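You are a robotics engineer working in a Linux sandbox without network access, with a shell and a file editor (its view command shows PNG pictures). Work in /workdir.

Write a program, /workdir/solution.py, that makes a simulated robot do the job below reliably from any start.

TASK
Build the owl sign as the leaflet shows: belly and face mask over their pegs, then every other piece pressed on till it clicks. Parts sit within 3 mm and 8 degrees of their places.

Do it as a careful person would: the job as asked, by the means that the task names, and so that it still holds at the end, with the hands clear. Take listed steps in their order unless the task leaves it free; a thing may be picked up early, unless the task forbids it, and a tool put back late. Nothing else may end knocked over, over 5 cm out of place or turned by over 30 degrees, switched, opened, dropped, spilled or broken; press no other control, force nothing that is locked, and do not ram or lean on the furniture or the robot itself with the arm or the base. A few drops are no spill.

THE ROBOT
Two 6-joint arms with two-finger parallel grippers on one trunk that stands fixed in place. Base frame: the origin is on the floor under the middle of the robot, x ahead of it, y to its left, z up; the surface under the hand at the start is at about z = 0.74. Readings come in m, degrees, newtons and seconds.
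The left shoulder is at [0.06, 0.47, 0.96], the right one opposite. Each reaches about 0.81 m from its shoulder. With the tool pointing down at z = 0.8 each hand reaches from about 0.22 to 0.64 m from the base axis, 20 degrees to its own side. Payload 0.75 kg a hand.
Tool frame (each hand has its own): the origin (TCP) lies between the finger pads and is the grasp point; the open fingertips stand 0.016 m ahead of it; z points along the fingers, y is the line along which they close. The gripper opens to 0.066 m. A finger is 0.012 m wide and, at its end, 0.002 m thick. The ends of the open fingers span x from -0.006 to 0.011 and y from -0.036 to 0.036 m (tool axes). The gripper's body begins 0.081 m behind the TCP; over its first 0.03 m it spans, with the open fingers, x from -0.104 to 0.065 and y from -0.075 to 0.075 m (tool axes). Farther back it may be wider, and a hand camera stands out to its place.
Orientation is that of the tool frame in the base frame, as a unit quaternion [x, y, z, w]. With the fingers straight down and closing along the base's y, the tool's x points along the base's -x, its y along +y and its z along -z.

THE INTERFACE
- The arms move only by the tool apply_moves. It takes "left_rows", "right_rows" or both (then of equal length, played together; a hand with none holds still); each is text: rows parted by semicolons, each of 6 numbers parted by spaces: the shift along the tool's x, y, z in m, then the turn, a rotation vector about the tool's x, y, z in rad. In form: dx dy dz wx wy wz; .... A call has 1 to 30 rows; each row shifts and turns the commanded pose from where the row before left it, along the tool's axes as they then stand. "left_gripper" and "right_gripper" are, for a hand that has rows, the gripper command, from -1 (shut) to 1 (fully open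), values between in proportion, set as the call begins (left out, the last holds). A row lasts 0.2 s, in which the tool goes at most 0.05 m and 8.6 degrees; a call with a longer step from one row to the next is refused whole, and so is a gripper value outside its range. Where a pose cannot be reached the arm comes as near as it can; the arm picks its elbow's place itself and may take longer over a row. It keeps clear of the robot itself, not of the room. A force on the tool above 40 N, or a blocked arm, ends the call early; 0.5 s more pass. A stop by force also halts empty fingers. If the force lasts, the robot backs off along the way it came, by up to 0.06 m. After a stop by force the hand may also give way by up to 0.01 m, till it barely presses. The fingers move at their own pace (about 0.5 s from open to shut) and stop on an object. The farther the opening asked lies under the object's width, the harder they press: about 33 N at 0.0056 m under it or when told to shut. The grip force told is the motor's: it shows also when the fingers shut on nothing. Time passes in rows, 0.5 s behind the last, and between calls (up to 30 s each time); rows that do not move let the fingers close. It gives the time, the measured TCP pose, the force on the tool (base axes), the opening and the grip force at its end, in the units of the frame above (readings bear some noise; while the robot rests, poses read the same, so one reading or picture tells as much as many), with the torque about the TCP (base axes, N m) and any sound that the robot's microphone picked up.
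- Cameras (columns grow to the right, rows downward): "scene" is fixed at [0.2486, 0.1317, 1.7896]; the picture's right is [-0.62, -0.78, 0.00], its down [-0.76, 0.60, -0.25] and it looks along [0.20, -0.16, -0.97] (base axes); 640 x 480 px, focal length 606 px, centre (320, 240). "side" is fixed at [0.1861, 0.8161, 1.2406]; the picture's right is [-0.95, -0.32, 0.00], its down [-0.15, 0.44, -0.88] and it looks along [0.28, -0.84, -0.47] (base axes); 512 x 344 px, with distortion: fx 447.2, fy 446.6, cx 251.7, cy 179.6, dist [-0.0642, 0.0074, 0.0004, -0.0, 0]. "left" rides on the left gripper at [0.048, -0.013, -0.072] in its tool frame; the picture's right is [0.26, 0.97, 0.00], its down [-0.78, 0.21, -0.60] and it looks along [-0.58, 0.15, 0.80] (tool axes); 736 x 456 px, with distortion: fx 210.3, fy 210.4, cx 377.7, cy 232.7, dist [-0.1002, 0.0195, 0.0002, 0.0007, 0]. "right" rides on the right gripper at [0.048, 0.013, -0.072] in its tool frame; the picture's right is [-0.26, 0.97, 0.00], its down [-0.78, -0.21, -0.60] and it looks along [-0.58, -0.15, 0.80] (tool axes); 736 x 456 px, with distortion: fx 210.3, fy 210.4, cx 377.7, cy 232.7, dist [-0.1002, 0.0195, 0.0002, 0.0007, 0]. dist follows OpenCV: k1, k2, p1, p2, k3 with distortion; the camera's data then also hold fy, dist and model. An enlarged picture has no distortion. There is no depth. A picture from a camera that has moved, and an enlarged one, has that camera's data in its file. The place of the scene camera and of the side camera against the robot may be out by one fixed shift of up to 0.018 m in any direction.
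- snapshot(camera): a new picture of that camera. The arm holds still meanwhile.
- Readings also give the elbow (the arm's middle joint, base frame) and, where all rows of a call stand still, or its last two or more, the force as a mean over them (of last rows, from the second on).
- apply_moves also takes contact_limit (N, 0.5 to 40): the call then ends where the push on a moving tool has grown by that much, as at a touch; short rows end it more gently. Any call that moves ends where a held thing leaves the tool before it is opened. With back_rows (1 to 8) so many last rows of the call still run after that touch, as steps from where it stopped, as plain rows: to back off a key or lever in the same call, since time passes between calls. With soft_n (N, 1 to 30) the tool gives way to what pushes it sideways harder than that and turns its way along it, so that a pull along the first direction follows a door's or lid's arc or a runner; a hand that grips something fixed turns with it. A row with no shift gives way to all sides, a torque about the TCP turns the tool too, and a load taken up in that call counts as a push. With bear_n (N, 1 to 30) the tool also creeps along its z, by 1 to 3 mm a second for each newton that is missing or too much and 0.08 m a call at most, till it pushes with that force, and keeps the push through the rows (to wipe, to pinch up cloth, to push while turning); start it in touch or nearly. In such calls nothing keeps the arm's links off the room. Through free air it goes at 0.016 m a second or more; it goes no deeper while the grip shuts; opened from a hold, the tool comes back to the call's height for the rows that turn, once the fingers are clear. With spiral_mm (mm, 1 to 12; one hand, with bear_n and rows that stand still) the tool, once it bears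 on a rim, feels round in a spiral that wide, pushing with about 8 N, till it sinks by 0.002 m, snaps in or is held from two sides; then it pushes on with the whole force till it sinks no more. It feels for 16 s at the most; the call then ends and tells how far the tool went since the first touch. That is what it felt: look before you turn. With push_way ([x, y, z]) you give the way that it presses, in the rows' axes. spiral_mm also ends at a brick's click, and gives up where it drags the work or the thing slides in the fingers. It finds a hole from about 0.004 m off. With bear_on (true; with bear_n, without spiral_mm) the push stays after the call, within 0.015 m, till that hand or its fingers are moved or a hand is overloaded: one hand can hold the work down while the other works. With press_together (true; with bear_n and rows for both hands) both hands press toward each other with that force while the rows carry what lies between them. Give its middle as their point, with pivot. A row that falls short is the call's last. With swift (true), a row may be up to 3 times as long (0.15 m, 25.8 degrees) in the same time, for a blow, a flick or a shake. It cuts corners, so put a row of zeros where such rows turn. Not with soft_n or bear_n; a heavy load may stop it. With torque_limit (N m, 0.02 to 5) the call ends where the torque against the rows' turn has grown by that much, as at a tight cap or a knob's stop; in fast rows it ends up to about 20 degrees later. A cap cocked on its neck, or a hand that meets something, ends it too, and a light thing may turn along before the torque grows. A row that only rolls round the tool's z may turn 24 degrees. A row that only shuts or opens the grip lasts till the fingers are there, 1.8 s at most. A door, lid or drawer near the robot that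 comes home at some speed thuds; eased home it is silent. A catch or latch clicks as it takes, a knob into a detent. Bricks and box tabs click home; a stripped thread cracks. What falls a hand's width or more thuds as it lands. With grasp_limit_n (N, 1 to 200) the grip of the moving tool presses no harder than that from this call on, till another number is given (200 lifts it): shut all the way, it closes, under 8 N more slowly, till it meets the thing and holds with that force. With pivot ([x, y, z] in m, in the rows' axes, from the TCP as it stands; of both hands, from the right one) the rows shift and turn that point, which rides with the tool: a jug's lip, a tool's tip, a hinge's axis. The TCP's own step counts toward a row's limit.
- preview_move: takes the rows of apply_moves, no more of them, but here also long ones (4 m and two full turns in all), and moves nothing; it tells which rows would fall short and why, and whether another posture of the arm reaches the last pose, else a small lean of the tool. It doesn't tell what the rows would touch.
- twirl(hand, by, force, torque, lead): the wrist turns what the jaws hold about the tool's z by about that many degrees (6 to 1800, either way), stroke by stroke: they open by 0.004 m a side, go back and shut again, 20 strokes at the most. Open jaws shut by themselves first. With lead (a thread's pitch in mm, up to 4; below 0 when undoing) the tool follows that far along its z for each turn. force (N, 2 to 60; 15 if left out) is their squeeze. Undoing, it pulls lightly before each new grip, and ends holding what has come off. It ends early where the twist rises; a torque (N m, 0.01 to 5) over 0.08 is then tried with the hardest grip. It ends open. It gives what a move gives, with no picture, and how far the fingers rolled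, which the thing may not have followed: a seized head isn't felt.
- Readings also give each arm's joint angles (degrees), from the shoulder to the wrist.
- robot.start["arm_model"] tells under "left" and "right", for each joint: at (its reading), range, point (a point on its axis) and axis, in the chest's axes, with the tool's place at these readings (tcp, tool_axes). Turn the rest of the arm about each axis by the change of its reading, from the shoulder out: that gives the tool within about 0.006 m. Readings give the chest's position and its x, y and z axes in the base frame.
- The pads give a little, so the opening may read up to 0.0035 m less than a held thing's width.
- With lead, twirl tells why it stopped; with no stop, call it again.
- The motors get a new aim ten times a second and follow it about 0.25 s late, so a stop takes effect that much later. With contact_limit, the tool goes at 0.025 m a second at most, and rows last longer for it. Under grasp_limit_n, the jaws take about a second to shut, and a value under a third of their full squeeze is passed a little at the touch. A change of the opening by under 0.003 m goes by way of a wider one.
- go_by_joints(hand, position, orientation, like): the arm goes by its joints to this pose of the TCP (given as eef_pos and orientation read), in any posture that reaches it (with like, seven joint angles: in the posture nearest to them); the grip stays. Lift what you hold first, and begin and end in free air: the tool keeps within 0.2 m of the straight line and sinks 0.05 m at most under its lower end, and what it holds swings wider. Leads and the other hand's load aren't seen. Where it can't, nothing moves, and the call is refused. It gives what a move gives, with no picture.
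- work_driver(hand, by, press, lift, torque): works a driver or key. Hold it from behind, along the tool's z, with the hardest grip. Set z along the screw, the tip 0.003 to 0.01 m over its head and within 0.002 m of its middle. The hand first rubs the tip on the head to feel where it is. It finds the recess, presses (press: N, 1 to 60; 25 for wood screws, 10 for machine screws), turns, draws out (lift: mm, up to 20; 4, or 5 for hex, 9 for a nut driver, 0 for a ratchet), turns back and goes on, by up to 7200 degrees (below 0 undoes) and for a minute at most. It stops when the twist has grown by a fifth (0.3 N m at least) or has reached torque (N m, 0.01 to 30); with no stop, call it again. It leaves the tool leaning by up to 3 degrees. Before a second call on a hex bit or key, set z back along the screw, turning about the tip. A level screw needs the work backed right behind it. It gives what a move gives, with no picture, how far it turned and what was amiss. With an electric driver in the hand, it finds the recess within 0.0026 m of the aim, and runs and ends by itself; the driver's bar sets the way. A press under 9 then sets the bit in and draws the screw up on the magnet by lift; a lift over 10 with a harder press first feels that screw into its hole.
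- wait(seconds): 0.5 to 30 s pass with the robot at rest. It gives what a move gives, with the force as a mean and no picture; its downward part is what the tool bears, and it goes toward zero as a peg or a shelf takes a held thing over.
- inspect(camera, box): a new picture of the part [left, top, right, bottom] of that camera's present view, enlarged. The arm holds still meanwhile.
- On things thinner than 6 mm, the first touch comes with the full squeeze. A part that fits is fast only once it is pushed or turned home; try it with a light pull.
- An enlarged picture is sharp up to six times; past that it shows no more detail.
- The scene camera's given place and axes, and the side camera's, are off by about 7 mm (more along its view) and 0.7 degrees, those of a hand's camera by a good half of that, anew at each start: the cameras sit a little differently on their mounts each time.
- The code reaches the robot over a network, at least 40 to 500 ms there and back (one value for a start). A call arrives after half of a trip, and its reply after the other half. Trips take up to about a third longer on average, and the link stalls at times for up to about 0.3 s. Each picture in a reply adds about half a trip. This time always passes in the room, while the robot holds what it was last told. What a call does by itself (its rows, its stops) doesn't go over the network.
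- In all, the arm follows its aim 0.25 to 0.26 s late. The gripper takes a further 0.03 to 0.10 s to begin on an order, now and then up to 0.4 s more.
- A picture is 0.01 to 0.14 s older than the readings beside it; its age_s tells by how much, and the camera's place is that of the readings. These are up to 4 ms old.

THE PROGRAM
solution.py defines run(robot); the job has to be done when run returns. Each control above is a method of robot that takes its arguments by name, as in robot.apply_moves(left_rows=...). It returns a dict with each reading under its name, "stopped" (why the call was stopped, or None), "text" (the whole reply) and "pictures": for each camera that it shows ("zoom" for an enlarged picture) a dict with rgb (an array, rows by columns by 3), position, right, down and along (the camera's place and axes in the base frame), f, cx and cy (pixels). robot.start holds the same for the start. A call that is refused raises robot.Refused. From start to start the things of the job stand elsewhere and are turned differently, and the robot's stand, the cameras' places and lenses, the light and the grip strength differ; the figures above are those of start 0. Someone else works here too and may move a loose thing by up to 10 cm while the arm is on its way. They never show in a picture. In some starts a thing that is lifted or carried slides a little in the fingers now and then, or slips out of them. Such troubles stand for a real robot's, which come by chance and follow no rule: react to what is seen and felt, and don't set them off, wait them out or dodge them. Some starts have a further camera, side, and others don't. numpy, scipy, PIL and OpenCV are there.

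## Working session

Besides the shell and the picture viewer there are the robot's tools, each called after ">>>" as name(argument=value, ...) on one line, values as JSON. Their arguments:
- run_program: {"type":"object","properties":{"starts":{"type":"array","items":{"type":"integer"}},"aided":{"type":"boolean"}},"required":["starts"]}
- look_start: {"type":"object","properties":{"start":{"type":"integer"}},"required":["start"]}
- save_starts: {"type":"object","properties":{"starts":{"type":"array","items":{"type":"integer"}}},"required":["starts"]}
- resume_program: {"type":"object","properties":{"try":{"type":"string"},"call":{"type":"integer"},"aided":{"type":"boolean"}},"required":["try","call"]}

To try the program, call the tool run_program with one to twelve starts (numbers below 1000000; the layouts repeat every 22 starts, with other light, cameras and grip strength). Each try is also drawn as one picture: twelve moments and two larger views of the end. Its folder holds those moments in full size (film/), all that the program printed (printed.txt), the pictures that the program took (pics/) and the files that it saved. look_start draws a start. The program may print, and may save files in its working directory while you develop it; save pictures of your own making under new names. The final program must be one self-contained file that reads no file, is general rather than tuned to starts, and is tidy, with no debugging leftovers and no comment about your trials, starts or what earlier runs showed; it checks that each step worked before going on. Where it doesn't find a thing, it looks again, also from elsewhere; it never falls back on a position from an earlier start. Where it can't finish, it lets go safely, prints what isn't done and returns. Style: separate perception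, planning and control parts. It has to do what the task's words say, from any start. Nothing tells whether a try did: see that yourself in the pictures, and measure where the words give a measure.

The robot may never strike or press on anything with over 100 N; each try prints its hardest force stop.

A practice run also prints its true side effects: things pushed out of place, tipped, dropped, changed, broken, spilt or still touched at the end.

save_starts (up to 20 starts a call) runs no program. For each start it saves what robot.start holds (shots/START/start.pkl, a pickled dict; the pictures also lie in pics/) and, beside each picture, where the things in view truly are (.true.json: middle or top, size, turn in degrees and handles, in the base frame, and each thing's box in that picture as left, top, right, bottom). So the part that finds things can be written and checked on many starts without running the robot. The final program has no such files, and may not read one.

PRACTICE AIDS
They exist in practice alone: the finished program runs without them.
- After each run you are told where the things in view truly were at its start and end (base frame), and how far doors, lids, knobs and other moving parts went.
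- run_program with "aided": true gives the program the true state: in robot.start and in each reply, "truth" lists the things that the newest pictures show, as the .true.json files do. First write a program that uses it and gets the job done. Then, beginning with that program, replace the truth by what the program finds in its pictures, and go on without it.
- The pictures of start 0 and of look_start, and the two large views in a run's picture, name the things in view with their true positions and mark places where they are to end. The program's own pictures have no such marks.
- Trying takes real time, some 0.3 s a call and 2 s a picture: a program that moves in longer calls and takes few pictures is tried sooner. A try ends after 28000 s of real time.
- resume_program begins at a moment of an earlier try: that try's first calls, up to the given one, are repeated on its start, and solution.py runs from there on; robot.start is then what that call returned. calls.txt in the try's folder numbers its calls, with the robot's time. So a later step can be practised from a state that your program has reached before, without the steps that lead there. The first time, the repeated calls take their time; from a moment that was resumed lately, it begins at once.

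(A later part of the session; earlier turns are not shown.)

```bash
cd /workdir; mkdir -p dev view; cat > dev/overview.py <<'E'
import pickle, json, numpy as np, cv2
ims=[]
for i in range(22):
    s=pickle.load(open(f'shots/{i}/start.pkl','rb'))
    t=json.load(open(f'shots/{i}/pics/000_scene.true.json'))
    print(i, 'L',s['left_eef_pos'],'R',s['right_eef_pos'],'chest',s['chest position'], 'cam',s['pictures']['scene']['position'], s['pictures']['scene']['f'], list(s['pictures']))
    for th in t['things']:
        print('    ',th['name'],th['centre'],th['size'],th['yaw'],th['tilt'],th['foot_top_z'])
    im=s['pictures']['scene']['rgb'].copy()
    cv2.putText(im,str(i),(5,30),0,1,(255,0,0),2)
    ims.append(im)
for k in range(4):
    sub=ims[k*6:k*6+6]
    while len(sub)<6: sub.append(np.zeros_like(ims[0]))
    sub=[cv2.resize(x,(640,480)) for x in sub]
    cv2.imwrite(f'view/ov{k}.png',np.vstack([np.hstack(sub[:3]),np.hstack(sub[3:])])[:,:,::-1])
E
python3 dev/overview.py
```

```text
0 L [0.3468, 0.0586, 0.98] R [0.3651, -0.2015, 1.0448] chest [-0.0001, 0.0, 0.9599] cam [0.2486 0.1317 1.7896] 605.7 ['scene', 'right', 'left', 'side']
     owl plaque [0.371, 0.017, 0.764] [0.216, 0.22, 0.031] -93.0 0 [0.749, 0.78]
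     owl belly [0.545, 0.197, 0.754] [0.052, 0.066, 0.01] 134.0 0 [0.749, 0.759]
     owl face mask [0.401, 0.286, 0.754] [0.111, 0.066, 0.01] 154.0 0 [0.749, 0.759]
     owl branch [0.543, -0.17, 0.754] [0.15, 0.031, 0.01] -11.0 0 [0.749, 0.759]
     owl right wing [0.3, -0.156, 0.745] [0.034, 0.075, 0.01] 35.0 0 [0.74, 0.75]
     owl left wing [0.643, 0.329, 0.745] [0.034, 0.075, 0.01] 171.0 0 [0.74, 0.75]
     owl beak [0.507, -0.317, 0.754] [0.023, 0.029, 0.01] -47.0 0 [0.749, 0.759]
     owl eye [0.381, -0.287, 0.754] [0.037, 0.037, 0.01] 115.0 0 [0.749, 0.759]
     owl eye [0.52, -0.246, 0.754] [0.037, 0.037, 0.01] 80.0 0 [0.749, 0.759]
     owl moon [0.521, 0.33, 0.754] [0.036, 0.04, 0.01] 85.0 0 [0.749, 0.759]
     beige work board [0.487, 0.016, 0.744] [0.68, 0.27, 0.009] -87.0 0 [0.74, 0.749]
1 L [0.2872, 0.0202, 1.041] R [0.4598, -0.332, 1.0231] chest [-0.0002, -0.0, 0.9599] cam [0.0425 0.1507 2.0416] 659.4 ['scene', 'right', 'left', 'side']
     owl plaque [0.478, -0.083, 0.764] [0.216, 0.22, 0.031] -91.0 0 [0.749, 0.78]
     owl belly [0.642, 0.109, 0.75] [0.052, 0.066, 0.01] -148.0 11 [0.738, 0.763]
     owl face mask [0.518, 0.209, 0.754] [0.111, 0.066, 0.01] 72.0 0 [0.749, 0.759]
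     owl branch [0.337, -0.435, 0.753] [0.15, 0.031, 0.01] 79.0 6 [0.74, 0.765]
     owl right wing [0.331, -0.223, 0.75] [0.034, 0.075, 0.01] -14.0 17 [0.738, 0.762]
     owl left wing [0.419, 0.189, 0.754] [0.034, 0.075, 0.01] 13.0 0 [0.749, 0.759]
     owl beak [0.668, -0.273, 0.745] [0.023, 0.029, 0.01] 62.0 0 [0.74, 0.75]
     owl eye [0.462, -0.374, 0.754] [0.037, 0.037, 0.01] 94.0 0 [0.749, 0.759]
     owl eye [0.536, -0.281, 0.754] [0.037, 0.037, 0.01] -122.0 0 [0.749, 0.759]
     owl moon [0.424, 0.083, 0.754] [0.036, 0.04, 0.01] -24.0 0 [0.749, 0.759]
     beige work board [0.483, -0.083, 0.744] [0.68, 0.27, 0.009] -91.0 0 [0.74, 0.749]
     owl sign leaflet [0.828, -0.162, 0.873] [0.42, 0.193, 0.265] -90.0 0 [0.74, 1.005]
2 L [0.3298, 0.1255, 1.0302] R [0.3684, -0.196, 1.0169] chest [0.0001, 0.0, 0.96] cam [0.0748 0.1433 2.1325] 659.4 ['scene', 'right', 'left', 'side']
     owl plaque [0.488, 0.025, 0.764] [0.216, 0.22, 0.031] -90.0 0 [0.749, 0.78]
     owl belly [0.382, 0.293, 0.754] [0.052, 0.066, 0.01] 98.0 0 [0.749, 0.759]
     owl face mask [0.619, 0.264, 0.754] [0.111, 0.066, 0.01] 174.0 0 [0.749, 0.759]
     owl branch [0.628, -0.256, 0.754] [0.15, 0.031, 0.01] 46.0 9 [0.74, 0.769]
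     owl right wing [0.29, -0.015, 0.745] [0.034, 0.075, 0.01] -58.0 0 [0.74, 0.75]
     owl left wing [0.487, 0.259, 0.754] [0.034, 0.075, 0.01] 130.0 0 [0.749, 0.759]
     owl beak [0.392, -0.209, 0.754] [0.023, 0.029, 0.01] 171.0 0 [0.749, 0.759]
     owl eye [0.312, -0.273, 0.745] [0.037, 0.037, 0.01] 177.0 0 [0.74, 0.75]
     owl eye [0.457, -0.137, 0.754] [0.037, 0.037, 0.01] 61.0 0 [0.749, 0.759]
     owl moon [0.345, 0.19, 0.75] [0.036, 0.04, 0.01] 118.0 17 [0.738, 0.763]
     beige work board [0.493, 0.025, 0.744] [0.68, 0.27, 0.009] -90.0 0 [0.74, 0.749]
3 L [0.3924, 0.1396, 0.96] R [0.3742, -0.1838, 1.0142] chest [-0.0, 0.0, 0.9601] cam [0.2519 0.3568 1.7641] 523.1 ['scene', 'right', 'left', 'side']
     owl plaque [0.527, -0.024, 0.764] [0.216, 0.22, 0.031] -89.0 0 [0.749, 0.78]
     owl belly [0.356, 0.193, 0.754] [0.052, 0.066, 0.01] 16.0 20 [0.738, 0.77]
     owl face mask [0.463, 0.221, 0.754] [0.111, 0.066, 0.01] 178.0 0 [0.749, 0.759]
     owl branch [0.627, -0.234, 0.754] [0.15, 0.031, 0.01] 51.0 9 [0.739, 0.769]
     owl right wing [0.327, -0.202, 0.75] [0.034, 0.075, 0.01] 70.0 8 [0.739, 0.76]
     owl left wing [0.459, 0.366, 0.754] [0.034, 0.075, 0.01] -24.0 15 [0.738, 0.77]
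     owl beak [0.3, -0.022, 0.745] [0.023, 0.029, 0.01] -143.0 0 [0.74, 0.75]
     owl eye [0.425, -0.299, 0.754] [0.037, 0.037, 0.01] -124.0 0 [0.749, 0.759]
     owl eye [0.355, -0.278, 0.753] [0.037, 0.037, 0.01] -120.0 28 [0.737, 0.77]
     owl moon [0.697, 0.231, 0.745] [0.036, 0.04, 0.01] -12.0 0 [0.74, 0.75]
     beige work board [0.493, 0.025, 0.744] [0.68, 0.27, 0.009] -90.0 0 [0.74, 0.749]
4 L [0.2786, 0.0742, 1.0501] R [0.3955, -0.2412, 1.006] chest [-0.0001, 0.0001, 0.9601] cam [0.2473 0.0373 1.8056] 507.8 ['scene', 'right', 'left', 'side']
     owl plaque [0.494, -0.037, 0.764] [0.216, 0.22, 0.031] -2.0 0 [0.749, 0.78]
     owl belly [0.622, 0.351, 0.754] [0.052, 0.066, 0.01] -7.0 0 [0.749, 0.759]
     owl face mask [0.409, 0.357, 0.754] [0.111, 0.066, 0.01] 83.0 0 [0.749, 0.759]
     owl branch [0.344, -0.306, 0.749] [0.15, 0.031, 0.01] 88.0 23 [0.735, 0.762]
     owl right wing [0.644, -0.254, 0.751] [0.034, 0.075, 0.01] -104.0 10 [0.739, 0.763]
     owl left wing [0.348, 0.208, 0.752] [0.034, 0.075, 0.01] 102.0 11 [0.739, 0.765]
     owl beak [0.291, -0.068, 0.745] [0.023, 0.029, 0.01] -56.0 0 [0.74, 0.75]
     owl eye [0.532, -0.209, 0.754] [0.037, 0.037, 0.01] 63.0 0 [0.749, 0.759]
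     owl eye [0.545, -0.271, 0.754] [0.037, 0.037, 0.01] -173.0 0 [0.749, 0.759]
     owl moon [0.565, 0.132, 0.754] [0.036, 0.04, 0.01] -151.0 0 [0.749, 0.759]
     beige work board [0.493, 0.025, 0.744] [0.68, 0.27, 0.009] -90.0 0 [0.74, 0.749]
5 L [0.2658, 0.1131, 1.0641] R [0.3233, -0.1417, 1.0478] chest [-0.0, 0.0, 0.9601] cam [0.2028 0.1086 1.768 ] 559.3 ['scene', 'right', 'left', 'side']
     owl plaque [0.476, 0.079, 0.764] [0.216, 0.22, 0.031] -89.0 0 [0.749, 0.78]
     owl belly [0.312, 0.336, 0.745] [0.052, 0.066, 0.01] -31.0 0 [0.74, 0.75]
     owl face mask [0.695, 0.338, 0.745] [0.111, 0.066, 0.01] 110.0 0 [0.74, 0.75]
     owl branch [0.517, -0.144, 0.754] [0.15, 0.031, 0.01] -177.0 0 [0.749, 0.759]
     owl right wing [0.327, -0.179, 0.751] [0.034, 0.075, 0.01] -109.0 9 [0.739, 0.762]
     owl left wing [0.552, 0.264, 0.754] [0.034, 0.075, 0.01] 13.0 0 [0.749, 0.759]
     owl beak [0.335, -0.061, 0.753] [0.023, 0.029, 0.01] 84.0 90 [0.735, 0.772]
     owl eye [0.523, -0.073, 0.754] [0.037, 0.037, 0.01] 105.0 0 [0.749, 0.759]
     owl eye [0.522, -0.25, 0.754] [0.037, 0.037, 0.01] -19.0 0 [0.749, 0.759]
     owl moon [0.419, 0.24, 0.754] [0.036, 0.04, 0.01] 180.0 0 [0.749, 0.759]
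     beige work board [0.481, 0.079, 0.744] [0.68, 0.27, 0.009] -89.0 0 [0.74, 0.749]
6 L [0.3406, 0.0923, 0.9948] R [0.3597, -0.2905, 1.0278] chest [-0.0001, 0.0001, 0.9601] cam [ 0.3298 -0.1462  1.7118] 526.6 ['scene', 'right', 'left', 'side']
     owl plaque [0.462, -0.069, 0.764] [0.216, 0.22, 0.031] -91.0 0 [0.749, 0.78]
     owl belly [0.412, 0.121, 0.754] [0.052, 0.066, 0.01] -134.0 0 [0.749, 0.759]
     owl face mask [0.556, 0.181, 0.754] [0.111, 0.066, 0.01] 90.0 0 [0.749, 0.759]
     owl branch [0.471, -0.411, 0.754] [0.15, 0.031, 0.01] -1.0 39 [0.74, 0.767]
     owl right wing [0.481, -0.227, 0.754] [0.034, 0.075, 0.01] 83.0 0 [0.749, 0.759]
     owl left wing [0.317, 0.112, 0.75] [0.034, 0.075, 0.01] -144.0 12 [0.738, 0.763]
     owl beak [0.642, -0.31, 0.745] [0.023, 0.029, 0.01] -135.0 0 [0.74, 0.75]
     owl eye [0.494, -0.34, 0.754] [0.037, 0.037, 0.01] -31.0 0 [0.749, 0.759]
     owl eye [0.604, -0.165, 0.753] [0.037, 0.037, 0.01] 86.0 27 [0.739, 0.766]
     owl moon [0.661, 0.094, 0.745] [0.036, 0.04, 0.01] 145.0 0 [0.74, 0.75]
     beige work board [0.467, -0.069, 0.744] [0.68, 0.27, 0.009] -91.0 0 [0.74, 0.749]
7 L [0.3362, 0.1054, 0.9815] R [0.3383, -0.2456, 1.0672] chest [-0.0001, -0.0001, 0.96] cam [-0.0349  0.2143  2.07  ] 659.4 ['scene', 'right', 'left', 'side']
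     owl plaque [0.521, 0.009, 0.764] [0.216, 0.22, 0.031] -5.0 0 [0.749, 0.78]
     owl belly [0.299, 0.039, 0.745] [0.052, 0.066, 0.01] 119.0 0 [0.74, 0.75]
     owl face mask [0.625, 0.323, 0.754] [0.111, 0.066, 0.01] -22.0 0 [0.749, 0.759]
     owl branch [0.495, -0.306, 0.754] [0.15, 0.031, 0.01] 84.0 0 [0.749, 0.759]
     owl right wing [0.282, -0.107, 0.745] [0.034, 0.075, 0.01] -166.0 0 [0.74, 0.75]
     owl left wing [0.441, 0.215, 0.754] [0.034, 0.075, 0.01] 11.0 0 [0.749, 0.759]
     owl beak [0.432, -0.368, 0.745] [0.023, 0.029, 0.01] -160.0 0 [0.74, 0.75]
     owl eye [0.554, -0.191, 0.754] [0.037, 0.037, 0.01] 76.0 0 [0.749, 0.759]
     owl eye [0.366, -0.32, 0.754] [0.037, 0.037, 0.01] 167.0 0 [0.749, 0.759]
     owl moon [0.519, 0.316, 0.754] [0.036, 0.04, 0.01] 35.0 0 [0.749, 0.759]
     beige work board [0.496, 0.01, 0.744] [0.68, 0.27, 0.009] -90.0 0 [0.74, 0.749]
8 L [0.329, 0.1286, 1.025] R [0.3259, -0.1345, 1.0223] chest [0.0001, -0.0, 0.96] cam [ 0.1961 -0.1065  1.799 ] 431.1 ['scene', 'right', 'left', 'side']
     owl plaque [0.488, 0.025, 0.764] [0.216, 0.22, 0.031] -90.0 0 [0.749, 0.78]
     owl belly [0.352, 0.198, 0.752] [0.052, 0.066, 0.01] 4.0 17 [0.739, 0.765]
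     owl face mask [0.633, 0.368, 0.753] [0.111, 0.066, 0.01] 80.0 9 [0.738, 0.768]
     owl branch [0.566, -0.264, 0.754] [0.15, 0.031, 0.01] 81.0 0 [0.749, 0.759]
     owl right wing [0.312, -0.162, 0.745] [0.034, 0.075, 0.01] -16.0 0 [0.74, 0.75]
     owl left wing [0.435, 0.192, 0.754] [0.034, 0.075, 0.01] -4.0 0 [0.749, 0.759]
     owl beak [0.667, 0.118, 0.745] [0.023, 0.029, 0.01] 55.0 0 [0.74, 0.75]
     owl eye [0.382, -0.371, 0.745] [0.037, 0.037, 0.01] -88.0 0 [0.74, 0.75]
     owl eye [0.496, -0.255, 0.754] [0.037, 0.037, 0.01] -175.0 0 [0.749, 0.759]
     owl moon [0.545, 0.402, 0.745] [0.036, 0.04, 0.01] 126.0 0 [0.74, 0.75]
     beige work board [0.493, 0.025, 0.744] [0.68, 0.27, 0.009] -90.0 0 [0.74, 0.749]
9 L [0.3488, 0.0498, 1.0023] R [0.3751, -0.331, 1.0483] chest [-0.0, 0.0001, 0.9599] cam [0.1836 0.1281 2.0878] 659.4 ['scene', 'right', 'left', 'side']
     owl plaque [0.432, -0.11, 0.764] [0.216, 0.22, 0.031] 62.0 0 [0.749, 0.78]
     owl belly [0.46, 0.097, 0.754] [0.052, 0.066, 0.01] 74.0 0 [0.749, 0.759]
     owl face mask [0.452, 0.261, 0.754] [0.111, 0.066, 0.01] -1.0 0 [0.749, 0.759]
     owl branch [0.618, -0.323, 0.754] [0.15, 0.031, 0.01] 0.0 7 [0.74, 0.768]
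     owl right wing [0.458, -0.419, 0.753] [0.034, 0.075, 0.01] -178.0 12 [0.74, 0.765]
     owl left wing [0.645, 0.056, 0.751] [0.034, 0.075, 0.01] -118.0 11 [0.739, 0.764]
     owl beak [0.615, -0.241, 0.754] [0.023, 0.029, 0.01] 60.0 0 [0.749, 0.759]
     owl eye [0.372, -0.296, 0.754] [0.037, 0.037, 0.01] -17.0 0 [0.749, 0.759]
     owl eye [0.63, -0.134, 0.752] [0.037, 0.037, 0.01] -103.0 25 [0.739, 0.766]
     owl moon [0.403, 0.188, 0.754] [0.036, 0.04, 0.01] 78.0 0 [0.749, 0.759]
     beige work board [0.492, -0.072, 0.744] [0.68, 0.27, 0.009] -92.0 0 [0.74, 0.749]
10 L [0.3232, 0.1417, 1.0009] R [0.3127, -0.1633, 1.0501] chest [0.0001, -0.0001, 0.96] cam [0.0759 0.176  1.7584] 554.1 ['scene', 'right', 'left', 'side']
     owl plaque [0.368, 0.075, 0.764] [0.216, 0.22, 0.031] 6.0 0 [0.749, 0.78]
     owl belly [0.597, 0.402, 0.745] [0.052, 0.066, 0.01] -60.0 0 [0.74, 0.75]
     owl face mask [0.574, 0.241, 0.754] [0.111, 0.066, 0.01] 77.0 0 [0.749, 0.759]
     owl branch [0.527, -0.259, 0.754] [0.15, 0.031, 0.01] 27.0 0 [0.749, 0.759]
     owl right wing [0.664, -0.133, 0.745] [0.034, 0.075, 0.01] -10.0 0 [0.74, 0.75]
     owl left wing [0.604, 0.056, 0.754] [0.034, 0.075, 0.01] -120.0 0 [0.749, 0.759]
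     owl beak [0.297, -0.26, 0.745] [0.023, 0.029, 0.01] 176.0 0 [0.74, 0.75]
     owl eye [0.374, -0.137, 0.754] [0.037, 0.037, 0.01] -78.0 0 [0.749, 0.759]
     owl eye [0.377, -0.198, 0.754] [0.037, 0.037, 0.01] -154.0 0 [0.749, 0.759]
     owl moon [0.666, 0.139, 0.745] [0.036, 0.04, 0.01] 13.0 0 [0.74, 0.75]
     beige work board [0.493, 0.025, 0.744] [0.68, 0.27, 0.009] -90.0 0 [0.74, 0.749]
11 L [0.3459, 0.0677, 0.9922] R [0.2973, -0.1907, 1.0907] chest [0.0001, -0.0002, 0.96] cam [0.4813 0.1073 1.7983] 452.2 ['scene', 'right', 'left', 'side']
     owl plaque [0.497, 0.032, 0.764] [0.216, 0.22, 0.031] -89.0 0 [0.749, 0.78]
     owl belly [0.507, 0.186, 0.754] [0.052, 0.066, 0.01] -95.0 0 [0.749, 0.759]
     owl face mask [0.617, 0.227, 0.754] [0.111, 0.066, 0.01] 80.0 0 [0.749, 0.759]
     owl branch [0.476, -0.125, 0.754] [0.15, 0.031, 0.01] 0.0 0 [0.749, 0.759]
     owl right wing [0.45, -0.264, 0.754] [0.034, 0.075, 0.01] 69.0 0 [0.749, 0.759]
     owl left wing [0.634, 0.372, 0.754] [0.034, 0.075, 0.01] -82.0 14 [0.739, 0.768]
     owl beak [0.379, -0.204, 0.754] [0.023, 0.029, 0.01] -22.0 0 [0.749, 0.759]
     owl eye [0.552, -0.366, 0.745] [0.037, 0.037, 0.01] 30.0 0 [0.74, 0.75]
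     owl eye [0.322, -0.265, 0.745] [0.037, 0.037, 0.01] 96.0 0 [0.74, 0.75]
     owl moon [0.482, 0.288, 0.754] [0.036, 0.04, 0.01] -149.0 0 [0.749, 0.759]
     beige work board [0.502, 0.032, 0.744] [0.68, 0.27, 0.009] -89.0 0 [0.74, 0.749]
12 L [0.345, 0.0715, 0.9867] R [0.4165, -0.2587, 1.0062] chest [-0.0002, -0.0001, 0.9601] cam [0.1667 0.1989 2.0705] 659.4 ['scene', 'right', 'left', 'side']
     owl plaque [0.488, -0.025, 0.764] [0.216, 0.22, 0.031] -90.0 0 [0.749, 0.78]
     owl belly [0.514, 0.331, 0.751] [0.052, 0.066, 0.01] 166.0 11 [0.739, 0.763]
     owl face mask [0.649, 0.181, 0.751] [0.111, 0.066, 0.01] -111.0 8 [0.739, 0.763]
     owl branch [0.281, -0.148, 0.745] [0.15, 0.031, 0.01] -82.0 0 [0.74, 0.75]
     owl right wing [0.607, -0.268, 0.754] [0.034, 0.075, 0.01] 94.0 0 [0.749, 0.759]
     owl left wing [0.531, 0.197, 0.754] [0.034, 0.075, 0.01] -105.0 0 [0.749, 0.759]
     owl beak [0.538, -0.237, 0.754] [0.023, 0.029, 0.01] 28.0 0 [0.749, 0.759]
     owl eye [0.672, -0.12, 0.745] [0.037, 0.037, 0.01] 97.0 0 [0.74, 0.75]
     owl eye [0.589, -0.352, 0.754] [0.037, 0.037, 0.01] 52.0 0 [0.749, 0.759]
     owl moon [0.402, 0.172, 0.754] [0.036, 0.04, 0.01] -13.0 0 [0.749, 0.759]
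     beige work board [0.493, -0.025, 0.744] [0.68, 0.27, 0.009] -90.0 0 [0.74, 0.749]
13 L [0.3898, 0.1464, 0.9606] R [0.3248, -0.1386, 0.9992] chest [0.0, 0.0001, 0.9599] cam [0.0808 0.3639 2.1398] 659.4 ['scene', 'right', 'left', 'side']
     owl plaque [0.515, 0.024, 0.764] [0.216, 0.22, 0.031] -179.0 0 [0.749, 0.78]
     owl belly [0.343, 0.172, 0.751] [0.052, 0.066, 0.01] 89.0 11 [0.74, 0.763]
     owl face mask [0.575, 0.228, 0.754] [0.111, 0.066, 0.01] 93.0 0 [0.749, 0.759]
     owl branch [0.618, -0.283, 0.754] [0.15, 0.031, 0.01] -174.0 0 [0.749, 0.759]
     owl right wing [0.453, -0.214, 0.754] [0.034, 0.075, 0.01] -91.0 0 [0.749, 0.759]
     owl left wing [0.52, 0.38, 0.751] [0.034, 0.075, 0.01] -35.0 11 [0.739, 0.764]
     owl beak [0.288, -0.114, 0.745] [0.023, 0.029, 0.01] -173.0 0 [0.74, 0.75]
     owl eye [0.314, 0.009, 0.745] [0.037, 0.037, 0.01] 1.0 0 [0.74, 0.75]
     owl eye [0.54, -0.191, 0.754] [0.037, 0.037, 0.01] -163.0 0 [0.749, 0.759]
     owl moon [0.629, 0.369, 0.753] [0.036, 0.04, 0.01] 3.0 29 [0.737, 0.769]
     beige work board [0.493, 0.025, 0.744] [0.68, 0.27, 0.009] -90.0 0 [0.74, 0.749]
     owl sign leaflet [0.802, 0.068, 0.873] [0.42, 0.193, 0.265] -93.0 0 [0.74, 1.005]
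14 L [0.342, 0.0845, 1.0008] R [0.3208, -0.1477, 1.0297] chest [-0.0, -0.0001, 0.96] cam [ 0.29   -0.0861  1.79  ] 469.7 ['scene', 'right', 'left', 'side']
     owl plaque [0.488, 0.025, 0.764] [0.216, 0.22, 0.031] -90.0 0 [0.749, 0.78]
     owl belly [0.5, 0.411, 0.745] [0.052, 0.066, 0.01] 20.0 0 [0.74, 0.75]
     owl face mask [0.581, 0.289, 0.754] [0.111, 0.066, 0.01] 77.0 0 [0.749, 0.759]
     owl branch [0.539, -0.21, 0.754] [0.15, 0.031, 0.01] 28.0 0 [0.749, 0.759]
     owl right wing [0.298, -0.025, 0.745] [0.034, 0.075, 0.01] -180.0 0 [0.74, 0.75]
     owl left wing [0.395, 0.255, 0.754] [0.034, 0.075, 0.01] -64.0 0 [0.749, 0.759]
     owl beak [0.449, -0.358, 0.745] [0.023, 0.029, 0.01] -85.0 0 [0.74, 0.75]
     owl eye [0.682, -0.18, 0.745] [0.037, 0.037, 0.01] 7.0 0 [0.74, 0.75]
     owl eye [0.378, -0.29, 0.754] [0.037, 0.037, 0.01] -40.0 0 [0.749, 0.759]
     owl moon [0.637, 0.138, 0.751] [0.036, 0.04, 0.01] 58.0 20 [0.737, 0.765]
     beige work board [0.493, 0.025, 0.744] [0.68, 0.27, 0.009] -90.0 0 [0.74, 0.749]
15 L [0.2837, 0.0527, 1.0745] R [0.3212, -0.3076, 1.0819] chest [-0.0002, 0.0002, 0.96] cam [ 2.423e-01 -1.100e-03  1.727e+00] 622.1 ['scene', 'right', 'left', 'side']
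     owl plaque [0.462, -0.093, 0.764] [0.216, 0.22, 0.031] -92.0 0 [0.749, 0.78]
     owl belly [0.41, 0.128, 0.754] [0.052, 0.066, 0.01] -85.0 0 [0.749, 0.759]
     owl face mask [0.643, 0.103, 0.745] [0.111, 0.066, 0.01] -68.0 0 [0.74, 0.75]
     owl branch [0.531, -0.405, 0.754] [0.15, 0.031, 0.01] -106.0 0 [0.749, 0.759]
     owl right wing [0.491, -0.254, 0.754] [0.034, 0.075, 0.01] -113.0 0 [0.749, 0.759]
     owl left wing [0.469, 0.207, 0.754] [0.034, 0.075, 0.01] 165.0 0 [0.749, 0.759]
     owl beak [0.678, -0.232, 0.745] [0.023, 0.029, 0.01] 68.0 0 [0.74, 0.75]
     owl eye [0.714, -0.318, 0.745] [0.037, 0.037, 0.01] -20.0 0 [0.74, 0.75]
     owl eye [0.36, -0.284, 0.754] [0.037, 0.037, 0.01] -52.0 0 [0.749, 0.759]
     owl moon [0.54, 0.239, 0.754] [0.036, 0.04, 0.01] 106.0 0 [0.749, 0.759]
     beige work board [0.467, -0.094, 0.744] [0.68, 0.27, 0.009] -92.0 0 [0.74, 0.749]
16 L [0.3917, 0.1436, 0.9594] R [0.3215, -0.1453, 0.9982] chest [0.0001, -0.0001, 0.96] cam [ 0.2797 -0.1778  1.79  ] 607.7 ['scene', 'right', 'left', 'side']
     owl plaque [0.488, 0.025, 0.764] [0.216, 0.22, 0.031] -90.0 0 [0.749, 0.78]
     owl belly [0.456, 0.19, 0.754] [0.052, 0.066, 0.01] -157.0 0 [0.749, 0.759]
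     owl face mask [0.341, 0.182, 0.752] [0.111, 0.066, 0.01] -179.0 7 [0.74, 0.764]
     owl branch [0.565, -0.269, 0.754] [0.15, 0.031, 0.01] 153.0 0 [0.749, 0.759]
     owl right wing [0.291, 0.032, 0.745] [0.034, 0.075, 0.01] -132.0 0 [0.74, 0.75]
     owl left wing [0.439, 0.36, 0.754] [0.034, 0.075, 0.01] -27.0 0 [0.749, 0.759]
     owl beak [0.563, -0.153, 0.754] [0.023, 0.029, 0.01] 149.0 0 [0.749, 0.759]
     owl eye [0.272, -0.093, 0.745] [0.037, 0.037, 0.01] 34.0 0 [0.74, 0.75]
     owl eye [0.364, -0.271, 0.754] [0.037, 0.037, 0.01] -3.0 0 [0.749, 0.759]
     owl moon [0.665, 0.148, 0.745] [0.036, 0.04, 0.01] 10.0 0 [0.74, 0.75]
     beige work board [0.493, 0.025, 0.744] [0.68, 0.27, 0.009] -90.0 0 [0.74, 0.749]
17 L [0.3473, 0.0553, 0.9596] R [0.3969, -0.2469, 0.9908] chest [-0.0, 0.0002, 0.9598] cam [0.28   0.0584 1.7855] 523.4 ['scene', 'right', 'left', 'side']
     owl plaque [0.416, -0.009, 0.764] [0.216, 0.22, 0.031] 170.0 0 [0.749, 0.78]
     owl belly [0.61, 0.002, 0.754] [0.052, 0.066, 0.01] 32.0 0 [0.749, 0.759]
     owl face mask [0.609, 0.139, 0.754] [0.111, 0.066, 0.01] 77.0 0 [0.749, 0.759]
     owl branch [0.539, -0.313, 0.754] [0.15, 0.031, 0.01] 83.0 0 [0.749, 0.759]
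     owl right wing [0.287, -0.295, 0.745] [0.034, 0.075, 0.01] 10.0 0 [0.74, 0.75]
     owl left wing [0.393, 0.239, 0.754] [0.034, 0.075, 0.01] 109.0 0 [0.749, 0.759]
     owl beak [0.343, -0.317, 0.752] [0.023, 0.029, 0.01] 169.0 38 [0.739, 0.764]
     owl eye [0.443, -0.169, 0.754] [0.037, 0.037, 0.01] -83.0 0 [0.749, 0.759]
     owl eye [0.586, -0.164, 0.754] [0.037, 0.037, 0.01] -31.0 0 [0.749, 0.759]
     owl moon [0.481, 0.319, 0.754] [0.036, 0.04, 0.01] -70.0 0 [0.749, 0.759]
     beige work board [0.494, 0.002, 0.744] [0.68, 0.27, 0.009] -92.0 0 [0.74, 0.749]
18 L [0.3441, 0.0726, 0.9829] R [0.3714, -0.19, 0.9946] chest [0.0001, 0.0001, 0.9601] cam [0.2035 0.0415 1.8068] 496.1 ['scene', 'right', 'left', 'side']
     owl plaque [0.538, 0.025, 0.764] [0.216, 0.22, 0.031] -90.0 0 [0.749, 0.78]
     owl belly [0.429, 0.341, 0.754] [0.052, 0.066, 0.01] 111.0 0 [0.749, 0.759]
     owl face mask [0.598, 0.192, 0.754] [0.111, 0.066, 0.01] 1.0 0 [0.749, 0.759]
     owl branch [0.725, -0.206, 0.745] [0.15, 0.031, 0.01] -82.0 0 [0.74, 0.75]
     owl right wing [0.296, -0.182, 0.745] [0.034, 0.075, 0.01] -95.0 0 [0.74, 0.75]
     owl left wing [0.351, -0.027, 0.745] [0.034, 0.075, 0.01] -26.0 0 [0.74, 0.75]
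     owl beak [0.585, -0.196, 0.754] [0.023, 0.029, 0.01] 0.0 0 [0.749, 0.759]
     owl eye [0.527, -0.207, 0.754] [0.037, 0.037, 0.01] -148.0 0 [0.749, 0.759]
     owl eye [0.366, -0.337, 0.745] [0.037, 0.037, 0.01] 158.0 0 [0.74, 0.75]
     owl moon [0.622, 0.346, 0.754] [0.036, 0.04, 0.01] 99.0 0 [0.749, 0.759]
     beige work board [0.543, 0.025, 0.744] [0.68, 0.27, 0.009] -90.0 0 [0.74, 0.749]
19 L [0.396, 0.1293, 0.9585] R [0.4107, -0.3039, 1.0145] chest [-0.0, -0.0001, 0.9599] cam [0.1896 0.1811 1.7752] 584.2 ['scene', 'right', 'left', 'side']
     owl plaque [0.538, -0.025, 0.764] [0.216, 0.22, 0.031] -90.0 0 [0.749, 0.78]
     owl belly [0.348, 0.171, 0.745] [0.052, 0.066, 0.01] 0.0 0 [0.74, 0.75]
     owl face mask [0.682, 0.205, 0.753] [0.111, 0.066, 0.01] -130.0 10 [0.738, 0.769]
     owl branch [0.612, -0.353, 0.754] [0.15, 0.031, 0.01] -93.0 0 [0.749, 0.759]
     owl right wing [0.274, -0.146, 0.745] [0.034, 0.075, 0.01] 159.0 0 [0.74, 0.75]
     owl left wing [0.507, 0.289, 0.754] [0.034, 0.075, 0.01] 142.0 0 [0.749, 0.759]
     owl beak [0.464, -0.369, 0.752] [0.023, 0.029, 0.01] 113.0 40 [0.739, 0.766]
     owl eye [0.722, -0.29, 0.745] [0.037, 0.037, 0.01] -135.0 0 [0.74, 0.75]
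     owl eye [0.373, -0.169, 0.745] [0.037, 0.037, 0.01] 69.0 0 [0.74, 0.75]
     owl moon [0.595, 0.311, 0.754] [0.036, 0.04, 0.01] -91.0 0 [0.749, 0.759]
     beige work board [0.543, -0.025, 0.744] [0.68, 0.27, 0.009] -90.0 0 [0.74, 0.749]
20 L [0.3423, 0.0828, 1.007] R [0.3207, -0.1474, 1.0568] chest [0.0, -0.0001, 0.9598] cam [0.318  0.2849 1.7463] 490.8 ['scene', 'right', 'left', 'side']
     owl plaque [0.409, 0.039, 0.764] [0.216, 0.22, 0.031] -2.0 0 [0.749, 0.78]
     owl belly [0.31, 0.255, 0.745] [0.052, 0.066, 0.01] 43.0 0 [0.74, 0.75]
     owl face mask [0.642, 0.269, 0.751] [0.111, 0.066, 0.01] 60.0 11 [0.736, 0.767]
     owl branch [0.407, -0.367, 0.745] [0.15, 0.031, 0.01] 21.0 0 [0.74, 0.75]
     owl right wing [0.424, -0.218, 0.754] [0.034, 0.075, 0.01] 178.0 0 [0.749, 0.759]
     owl left wing [0.514, 0.382, 0.751] [0.034, 0.075, 0.01] -178.0 10 [0.74, 0.763]
     owl beak [0.515, -0.302, 0.754] [0.023, 0.029, 0.01] -48.0 0 [0.749, 0.759]
     owl eye [0.592, -0.058, 0.754] [0.037, 0.037, 0.01] 129.0 0 [0.749, 0.759]
     owl eye [0.348, -0.154, 0.751] [0.037, 0.037, 0.01] -163.0 19 [0.738, 0.763]
     owl moon [0.523, 0.269, 0.754] [0.036, 0.04, 0.01] -87.0 0 [0.749, 0.759]
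     beige work board [0.493, 0.025, 0.744] [0.68, 0.27, 0.009] -90.0 0 [0.74, 0.749]
21 L [0.3447, 0.0728, 1.0282] R [0.4041, -0.3323, 1.0227] chest [0.0, -0.0, 0.9599] cam [0.2426 0.0594 1.7641] 573.1 ['scene', 'right', 'left', 'side']
     owl plaque [0.481, 0.031, 0.764] [0.216, 0.22, 0.031] -90.0 0 [0.749, 0.78]
     owl belly [0.386, 0.298, 0.754] [0.052, 0.066, 0.01] -48.0 0 [0.749, 0.759]
     owl face mask [0.549, 0.222, 0.754] [0.111, 0.066, 0.01] -90.0 0 [0.749, 0.759]
     owl branch [0.609, -0.203, 0.754] [0.15, 0.031, 0.01] 106.0 0 [0.749, 0.759]
     owl right wing [0.349, -0.288, 0.753] [0.034, 0.075, 0.01] -171.0 27 [0.738, 0.767]
     owl left wing [0.616, 0.319, 0.754] [0.034, 0.075, 0.01] -179.0 0 [0.749, 0.759]
     owl beak [0.44, -0.313, 0.752] [0.023, 0.029, 0.01] -140.0 36 [0.738, 0.767]
     owl eye [0.522, -0.123, 0.754] [0.037, 0.037, 0.01] -86.0 0 [0.749, 0.759]
     owl eye [0.493, -0.3, 0.754] [0.037, 0.037, 0.01] -110.0 0 [0.749, 0.759]
     owl moon [0.305, 0.145, 0.745] [0.036, 0.04, 0.01] 110.0 0 [0.74, 0.75]
     beige work board [0.486, 0.031, 0.744] [0.68, 0.27, 0.009] -90.0 0 [0.74, 0.749]
```

View /workdir/view/ov0.png

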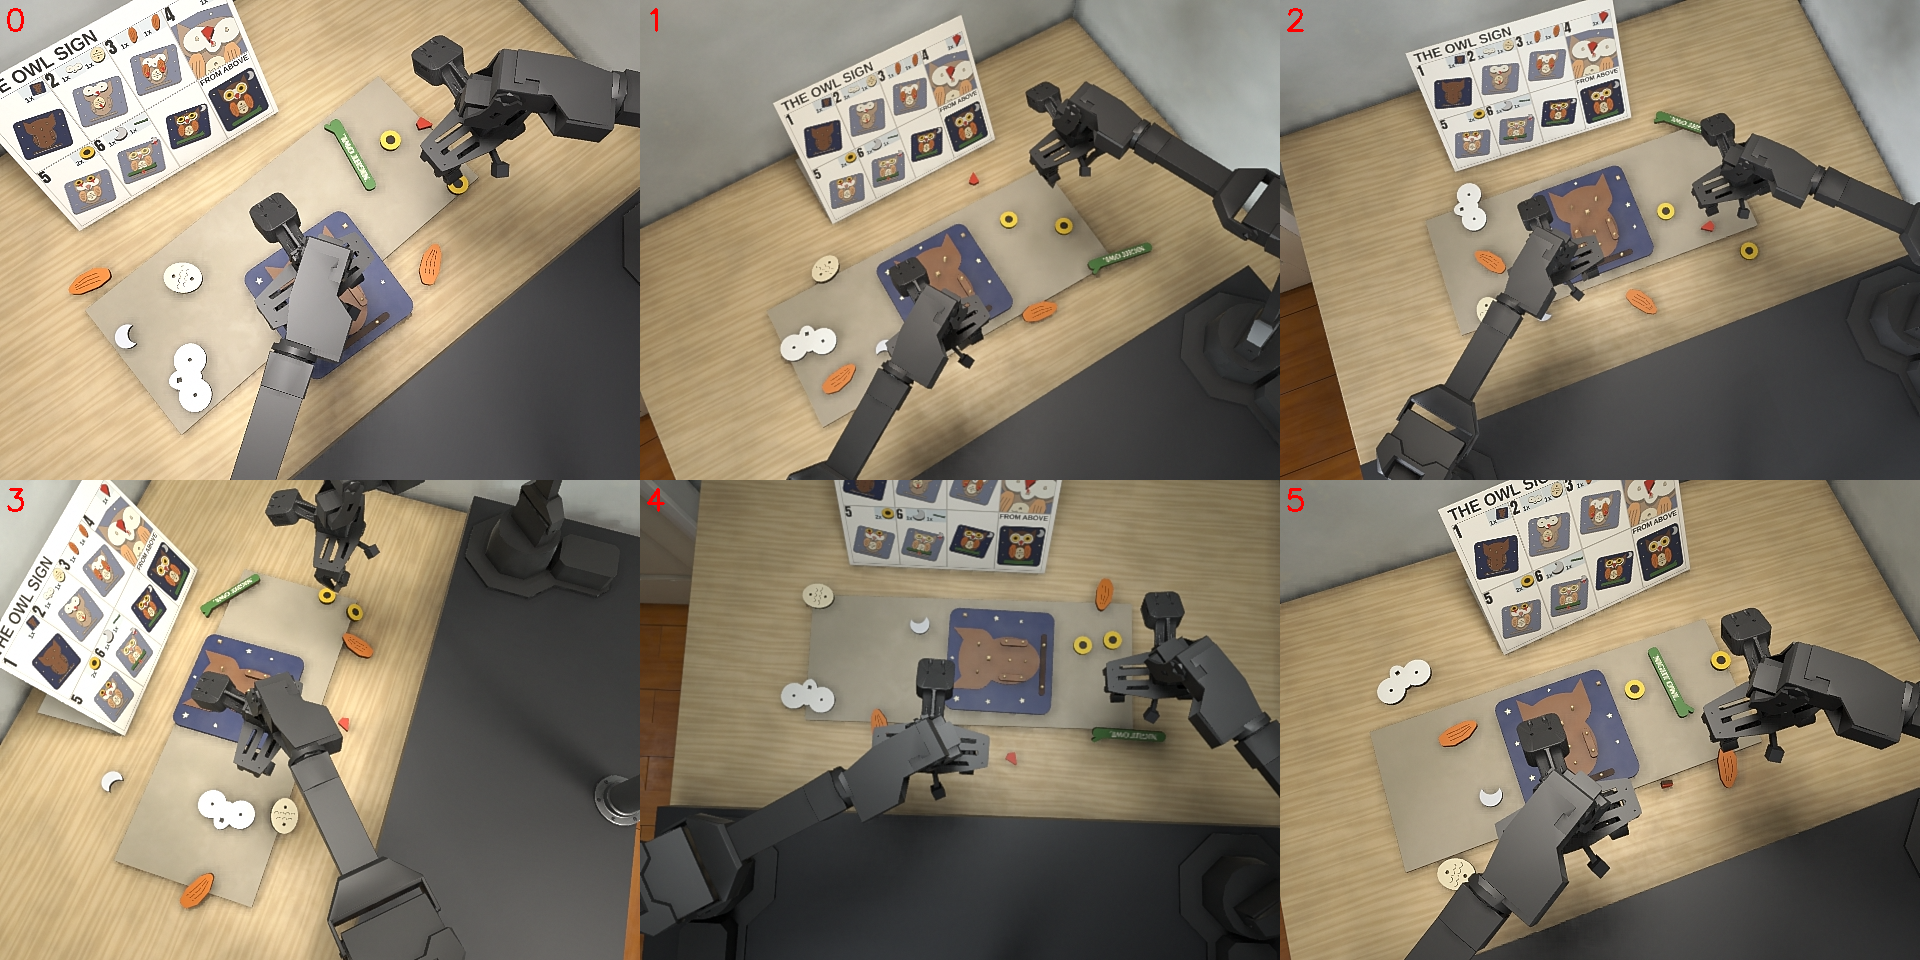

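View /workdir/view/ov1.png

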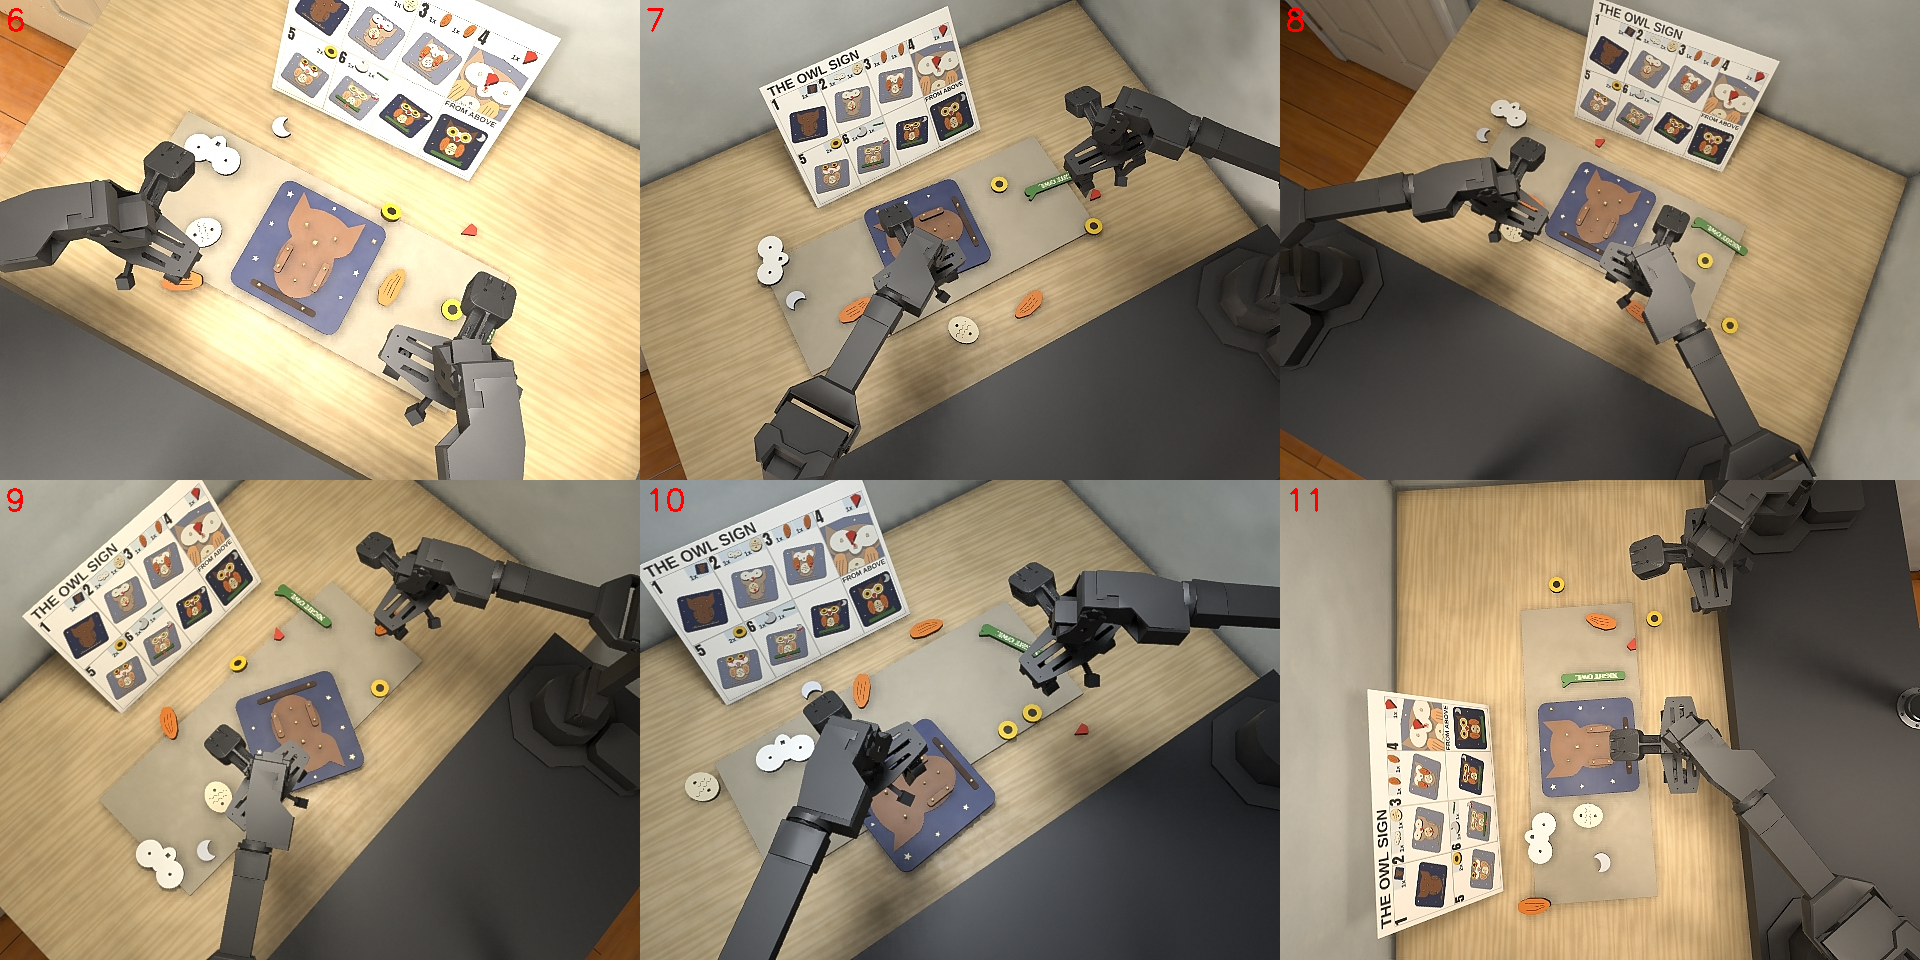

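>>> look_start(start=5)

```text
time: 0.0
left_eef_pos: [0.2658, 0.1131, 1.0641]
left_orientation: [0.002, 1.0, 0.007, -0.004]
left_ft_force: [0.9, 0.6, 0.6]
left_ft_torque: [0.02, -0.02, 0.0]
left_gripper_width: 0.0661
left_grip_force: 0.0
left_joint angles: [60.0, 11.1, 0.0, 74.9, 0.0, 95.0, 59.8]
left_elbow: [0.1185, 0.3682, 1.2426]
right_eef_pos: [0.3233, -0.1417, 1.0478]
right_orientation: [-0.003, 1.0, -0.004, -0.004]
right_ft_force: [-0.6, -1.0, -0.3]
right_ft_torque: [0.0, 0.02, 0.0]
right_gripper_width: 0.066
right_grip_force: 0.0
right_joint angles: [51.2, 12.6, 0.0, 76.0, 0.1, 92.2, 50.9]
right_elbow: [0.1361, -0.3743, 1.2387]
chest position: [-0.0, 0.0, 0.9601]
chest axes: [[1.0, 0.0, 0.0], [0.0, 1.0, 0.0], [0.0, 0.0, 1.0]]
pictures: runs/003_start5/pics/000_scene.png, runs/003_start5/pics/000_right.png, runs/003_start5/pics/000_left.png, runs/003_start5/pics/000_side.png
```

```bash
cd /workdir; cat > solution.py <<'E'
import numpy as np, pickle
def proj(p, X):
    d=np.array(X)-p['position']
    z=d@p['along']
    return p['cx']+p['f']*(d@p['right'])/z, p['cy']+p['f']*(d@p['down'])/z
def run(robot):
    s=robot.start
    print(s['truth'] if 'truth' in s else None)
    print([m for m in dir(robot) if not m.startswith('__')])
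    # leaflet
    for box in ([275,0,565,200],[275,0,420,110],[400,20,565,130],[270,40,410,150],[370,80,520,190],[220,170,395,340]):
        r=robot.inspect(camera='scene',box=box)
        print(r['text'])
        p=r['pictures']['zoom']
        print({a:(b if a!='rgb' else b.shape) for a,b in p.items()})
E
```

```text
(no output)
```

>>> run_program(starts=[6], aided=true)

```text
start 6: the program ran to its end; ended at 2 s after 6 calls; force stops 0; side effects: none; picture: runs/004_start6/film.png
truly, at the start (base frame, m): owl plaque middle [0.462, -0.069, 0.764], turned -91.0 degrees; owl belly middle [0.412, 0.121, 0.754], turned -134.0 degrees; owl face mask middle [0.556, 0.181, 0.754], turned 90.0 degrees; owl branch middle [0.471, -0.411, 0.754], turned -1.0 degrees; owl right wing middle [0.481, -0.227, 0.754], turned 83.0 degrees; owl left wing middle [0.317, 0.112, 0.75], turned -144.0 degrees; owl beak middle [0.642, -0.31, 0.745], turned -135.0 degrees; owl eye middle [0.494, -0.34, 0.754], turned -31.0 degrees; owl eye middle [0.604, -0.165, 0.753], turned 86.0 degrees; owl moon middle [0.661, 0.094, 0.745], turned 145.0 degrees; beige work board middle [0.467, -0.069, 0.744], turned -91.0 degrees
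truly, at the end (base frame, m): owl plaque middle [0.462, -0.069, 0.764], turned -91.0 degrees; owl belly middle [0.412, 0.121, 0.754], turned -134.0 degrees; owl face mask middle [0.556, 0.181, 0.754], turned 90.0 degrees; owl branch middle [0.471, -0.411, 0.754], turned -1.0 degrees; owl right wing middle [0.481, -0.227, 0.754], turned 83.0 degrees; owl left wing middle [0.317, 0.112, 0.75], turned -144.0 degrees; owl beak middle [0.642, -0.31, 0.745], turned -135.0 degrees; owl eye middle [0.494, -0.34, 0.754], turned -31.0 degrees; owl eye middle [0.604, -0.165, 0.753], turned 86.0 degrees; owl moon middle [0.661, 0.094, 0.745], turned 145.0 degrees; beige work board middle [0.467, -0.069, 0.744], turned -91.0 degrees
.01], 'yaw': -135.0, 'tilt': 0, 'foot_top_z': [0.74, 0.75]}, {'name': 'owl eye', 'centre': [0.494, -0.34, 0.754], 'size': [0.037, 0.037, 0.01], 'yaw': -31.0, 'tilt': 0, 'foot_top_z': [0.749, 0.759]}, {'name': 'owl eye', 'centre': [0.604, -0.165, 0.753], 'size': [0.037, 0.037, 0.01], 'yaw': 86.0, 'tilt': 27, 'foot_top_z': [0.739, 0.766]}, {'name': 'owl moon', 'centre': [0.661, 0.094, 0.745], 'size': [0.036, 0.04, 0.01], 'yaw': 145.0, 'tilt': 0, 'foot_top_z': [0.74, 0.75]}, {'name': 'beige work board', 'centre': [0.467, -0.069, 0.744], 'size': [0.68, 0.27, 0.009], 'yaw': -91.0, 'tilt': 0, 'foot_top_z': [0.74, 0.749]}]
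['Refused', '_answer', '_n', 'start']
2.21 times; it has an f, cx and cy of its own
{'position': array([ 0.3298, -0.1462,  1.7118]), 'right': array([ 0.4554, -0.8903,  0.    ]), 'down': array([-0.8746, -0.4474, -0.187 ]), 'along': array([ 0.1665,  0.0852, -0.9824]), 'f': 1162.1, 'cx': 99.3, 'cy': 529.7, 'age_s': 0.038, 'rgb': (480, 640, 3)}
4.36 times; it has an f, cx and cy of its own
{'position': array([ 0.3298, -0.1462,  1.7118]), 'right': array([ 0.4554, -0.8903,  0.    ]), 'down': array([-0.8746, -0.4474, -0.187 ]), 'along': array([ 0.1665,  0.0852, -0.9824]), 'f': 2297.8, 'cx': 200.0, 'cy': 1047.3, 'age_s': 0.028, 'rgb': (480, 640, 3)}
3.88 times; it has an f, cx and cy of its own
{'position': array([ 0.3298, -0.1462,  1.7118]), 'right': array([ 0.4554, -0.8903,  0.    ]), 'down': array([-0.8746, -0.4474, -0.187 ]), 'along': array([ 0.1665,  0.0852, -0.9824]), 'f': 2042.5, 'cx': -310.3, 'cy': 880.0, 'age_s': 0.018, 'rgb': (480, 640, 3)}
4.36 times; it has an f, cx and cy of its own
{'position': array([ 0.3298, -0.1462,  1.7118]), 'right': array([ 0.4554, -0.8903,  0.    ]), 'down': array([-0.8746, -0.4474, -0.187 ]), 'along': array([ 0.1665,  0.0852, -0.9824]), 'f': 2297.8, 'cx': 232.7, 'cy': 872.7, 'age_s': 0.018, 'rgb': (480, 640, 3)}
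4.27 times; it has an f, cx and cy of its own
{'position': array([ 0.3298, -0.1462,  1.7118]), 'right': array([ 0.4554, -0.8903,  0.    ]), 'down': array([-0.8746, -0.4474, -0.187 ]), 'along': array([ 0.1665,  0.0852, -0.9824]), 'f': 2246.7, 'cx': -213.3, 'cy': 688.0, 'age_s': 0.041, 'rgb': (480, 640, 3)}
2.82 times; it has an f, cx and cy of its own
{'position': array([ 0.3298, -0.1462,  1.7118]), 'right': array([ 0.4554, -0.8903,  0.    ]), 'down': array([-0.8746, -0.4474, -0.187 ]), 'along': array([ 0.1665,  0.0852, -0.9824]), 'f': 1486.8, 'cx': 355.3, 'cy': 197.6, 'age_s': 0.021, 'rgb': (480, 640, 3)}
```

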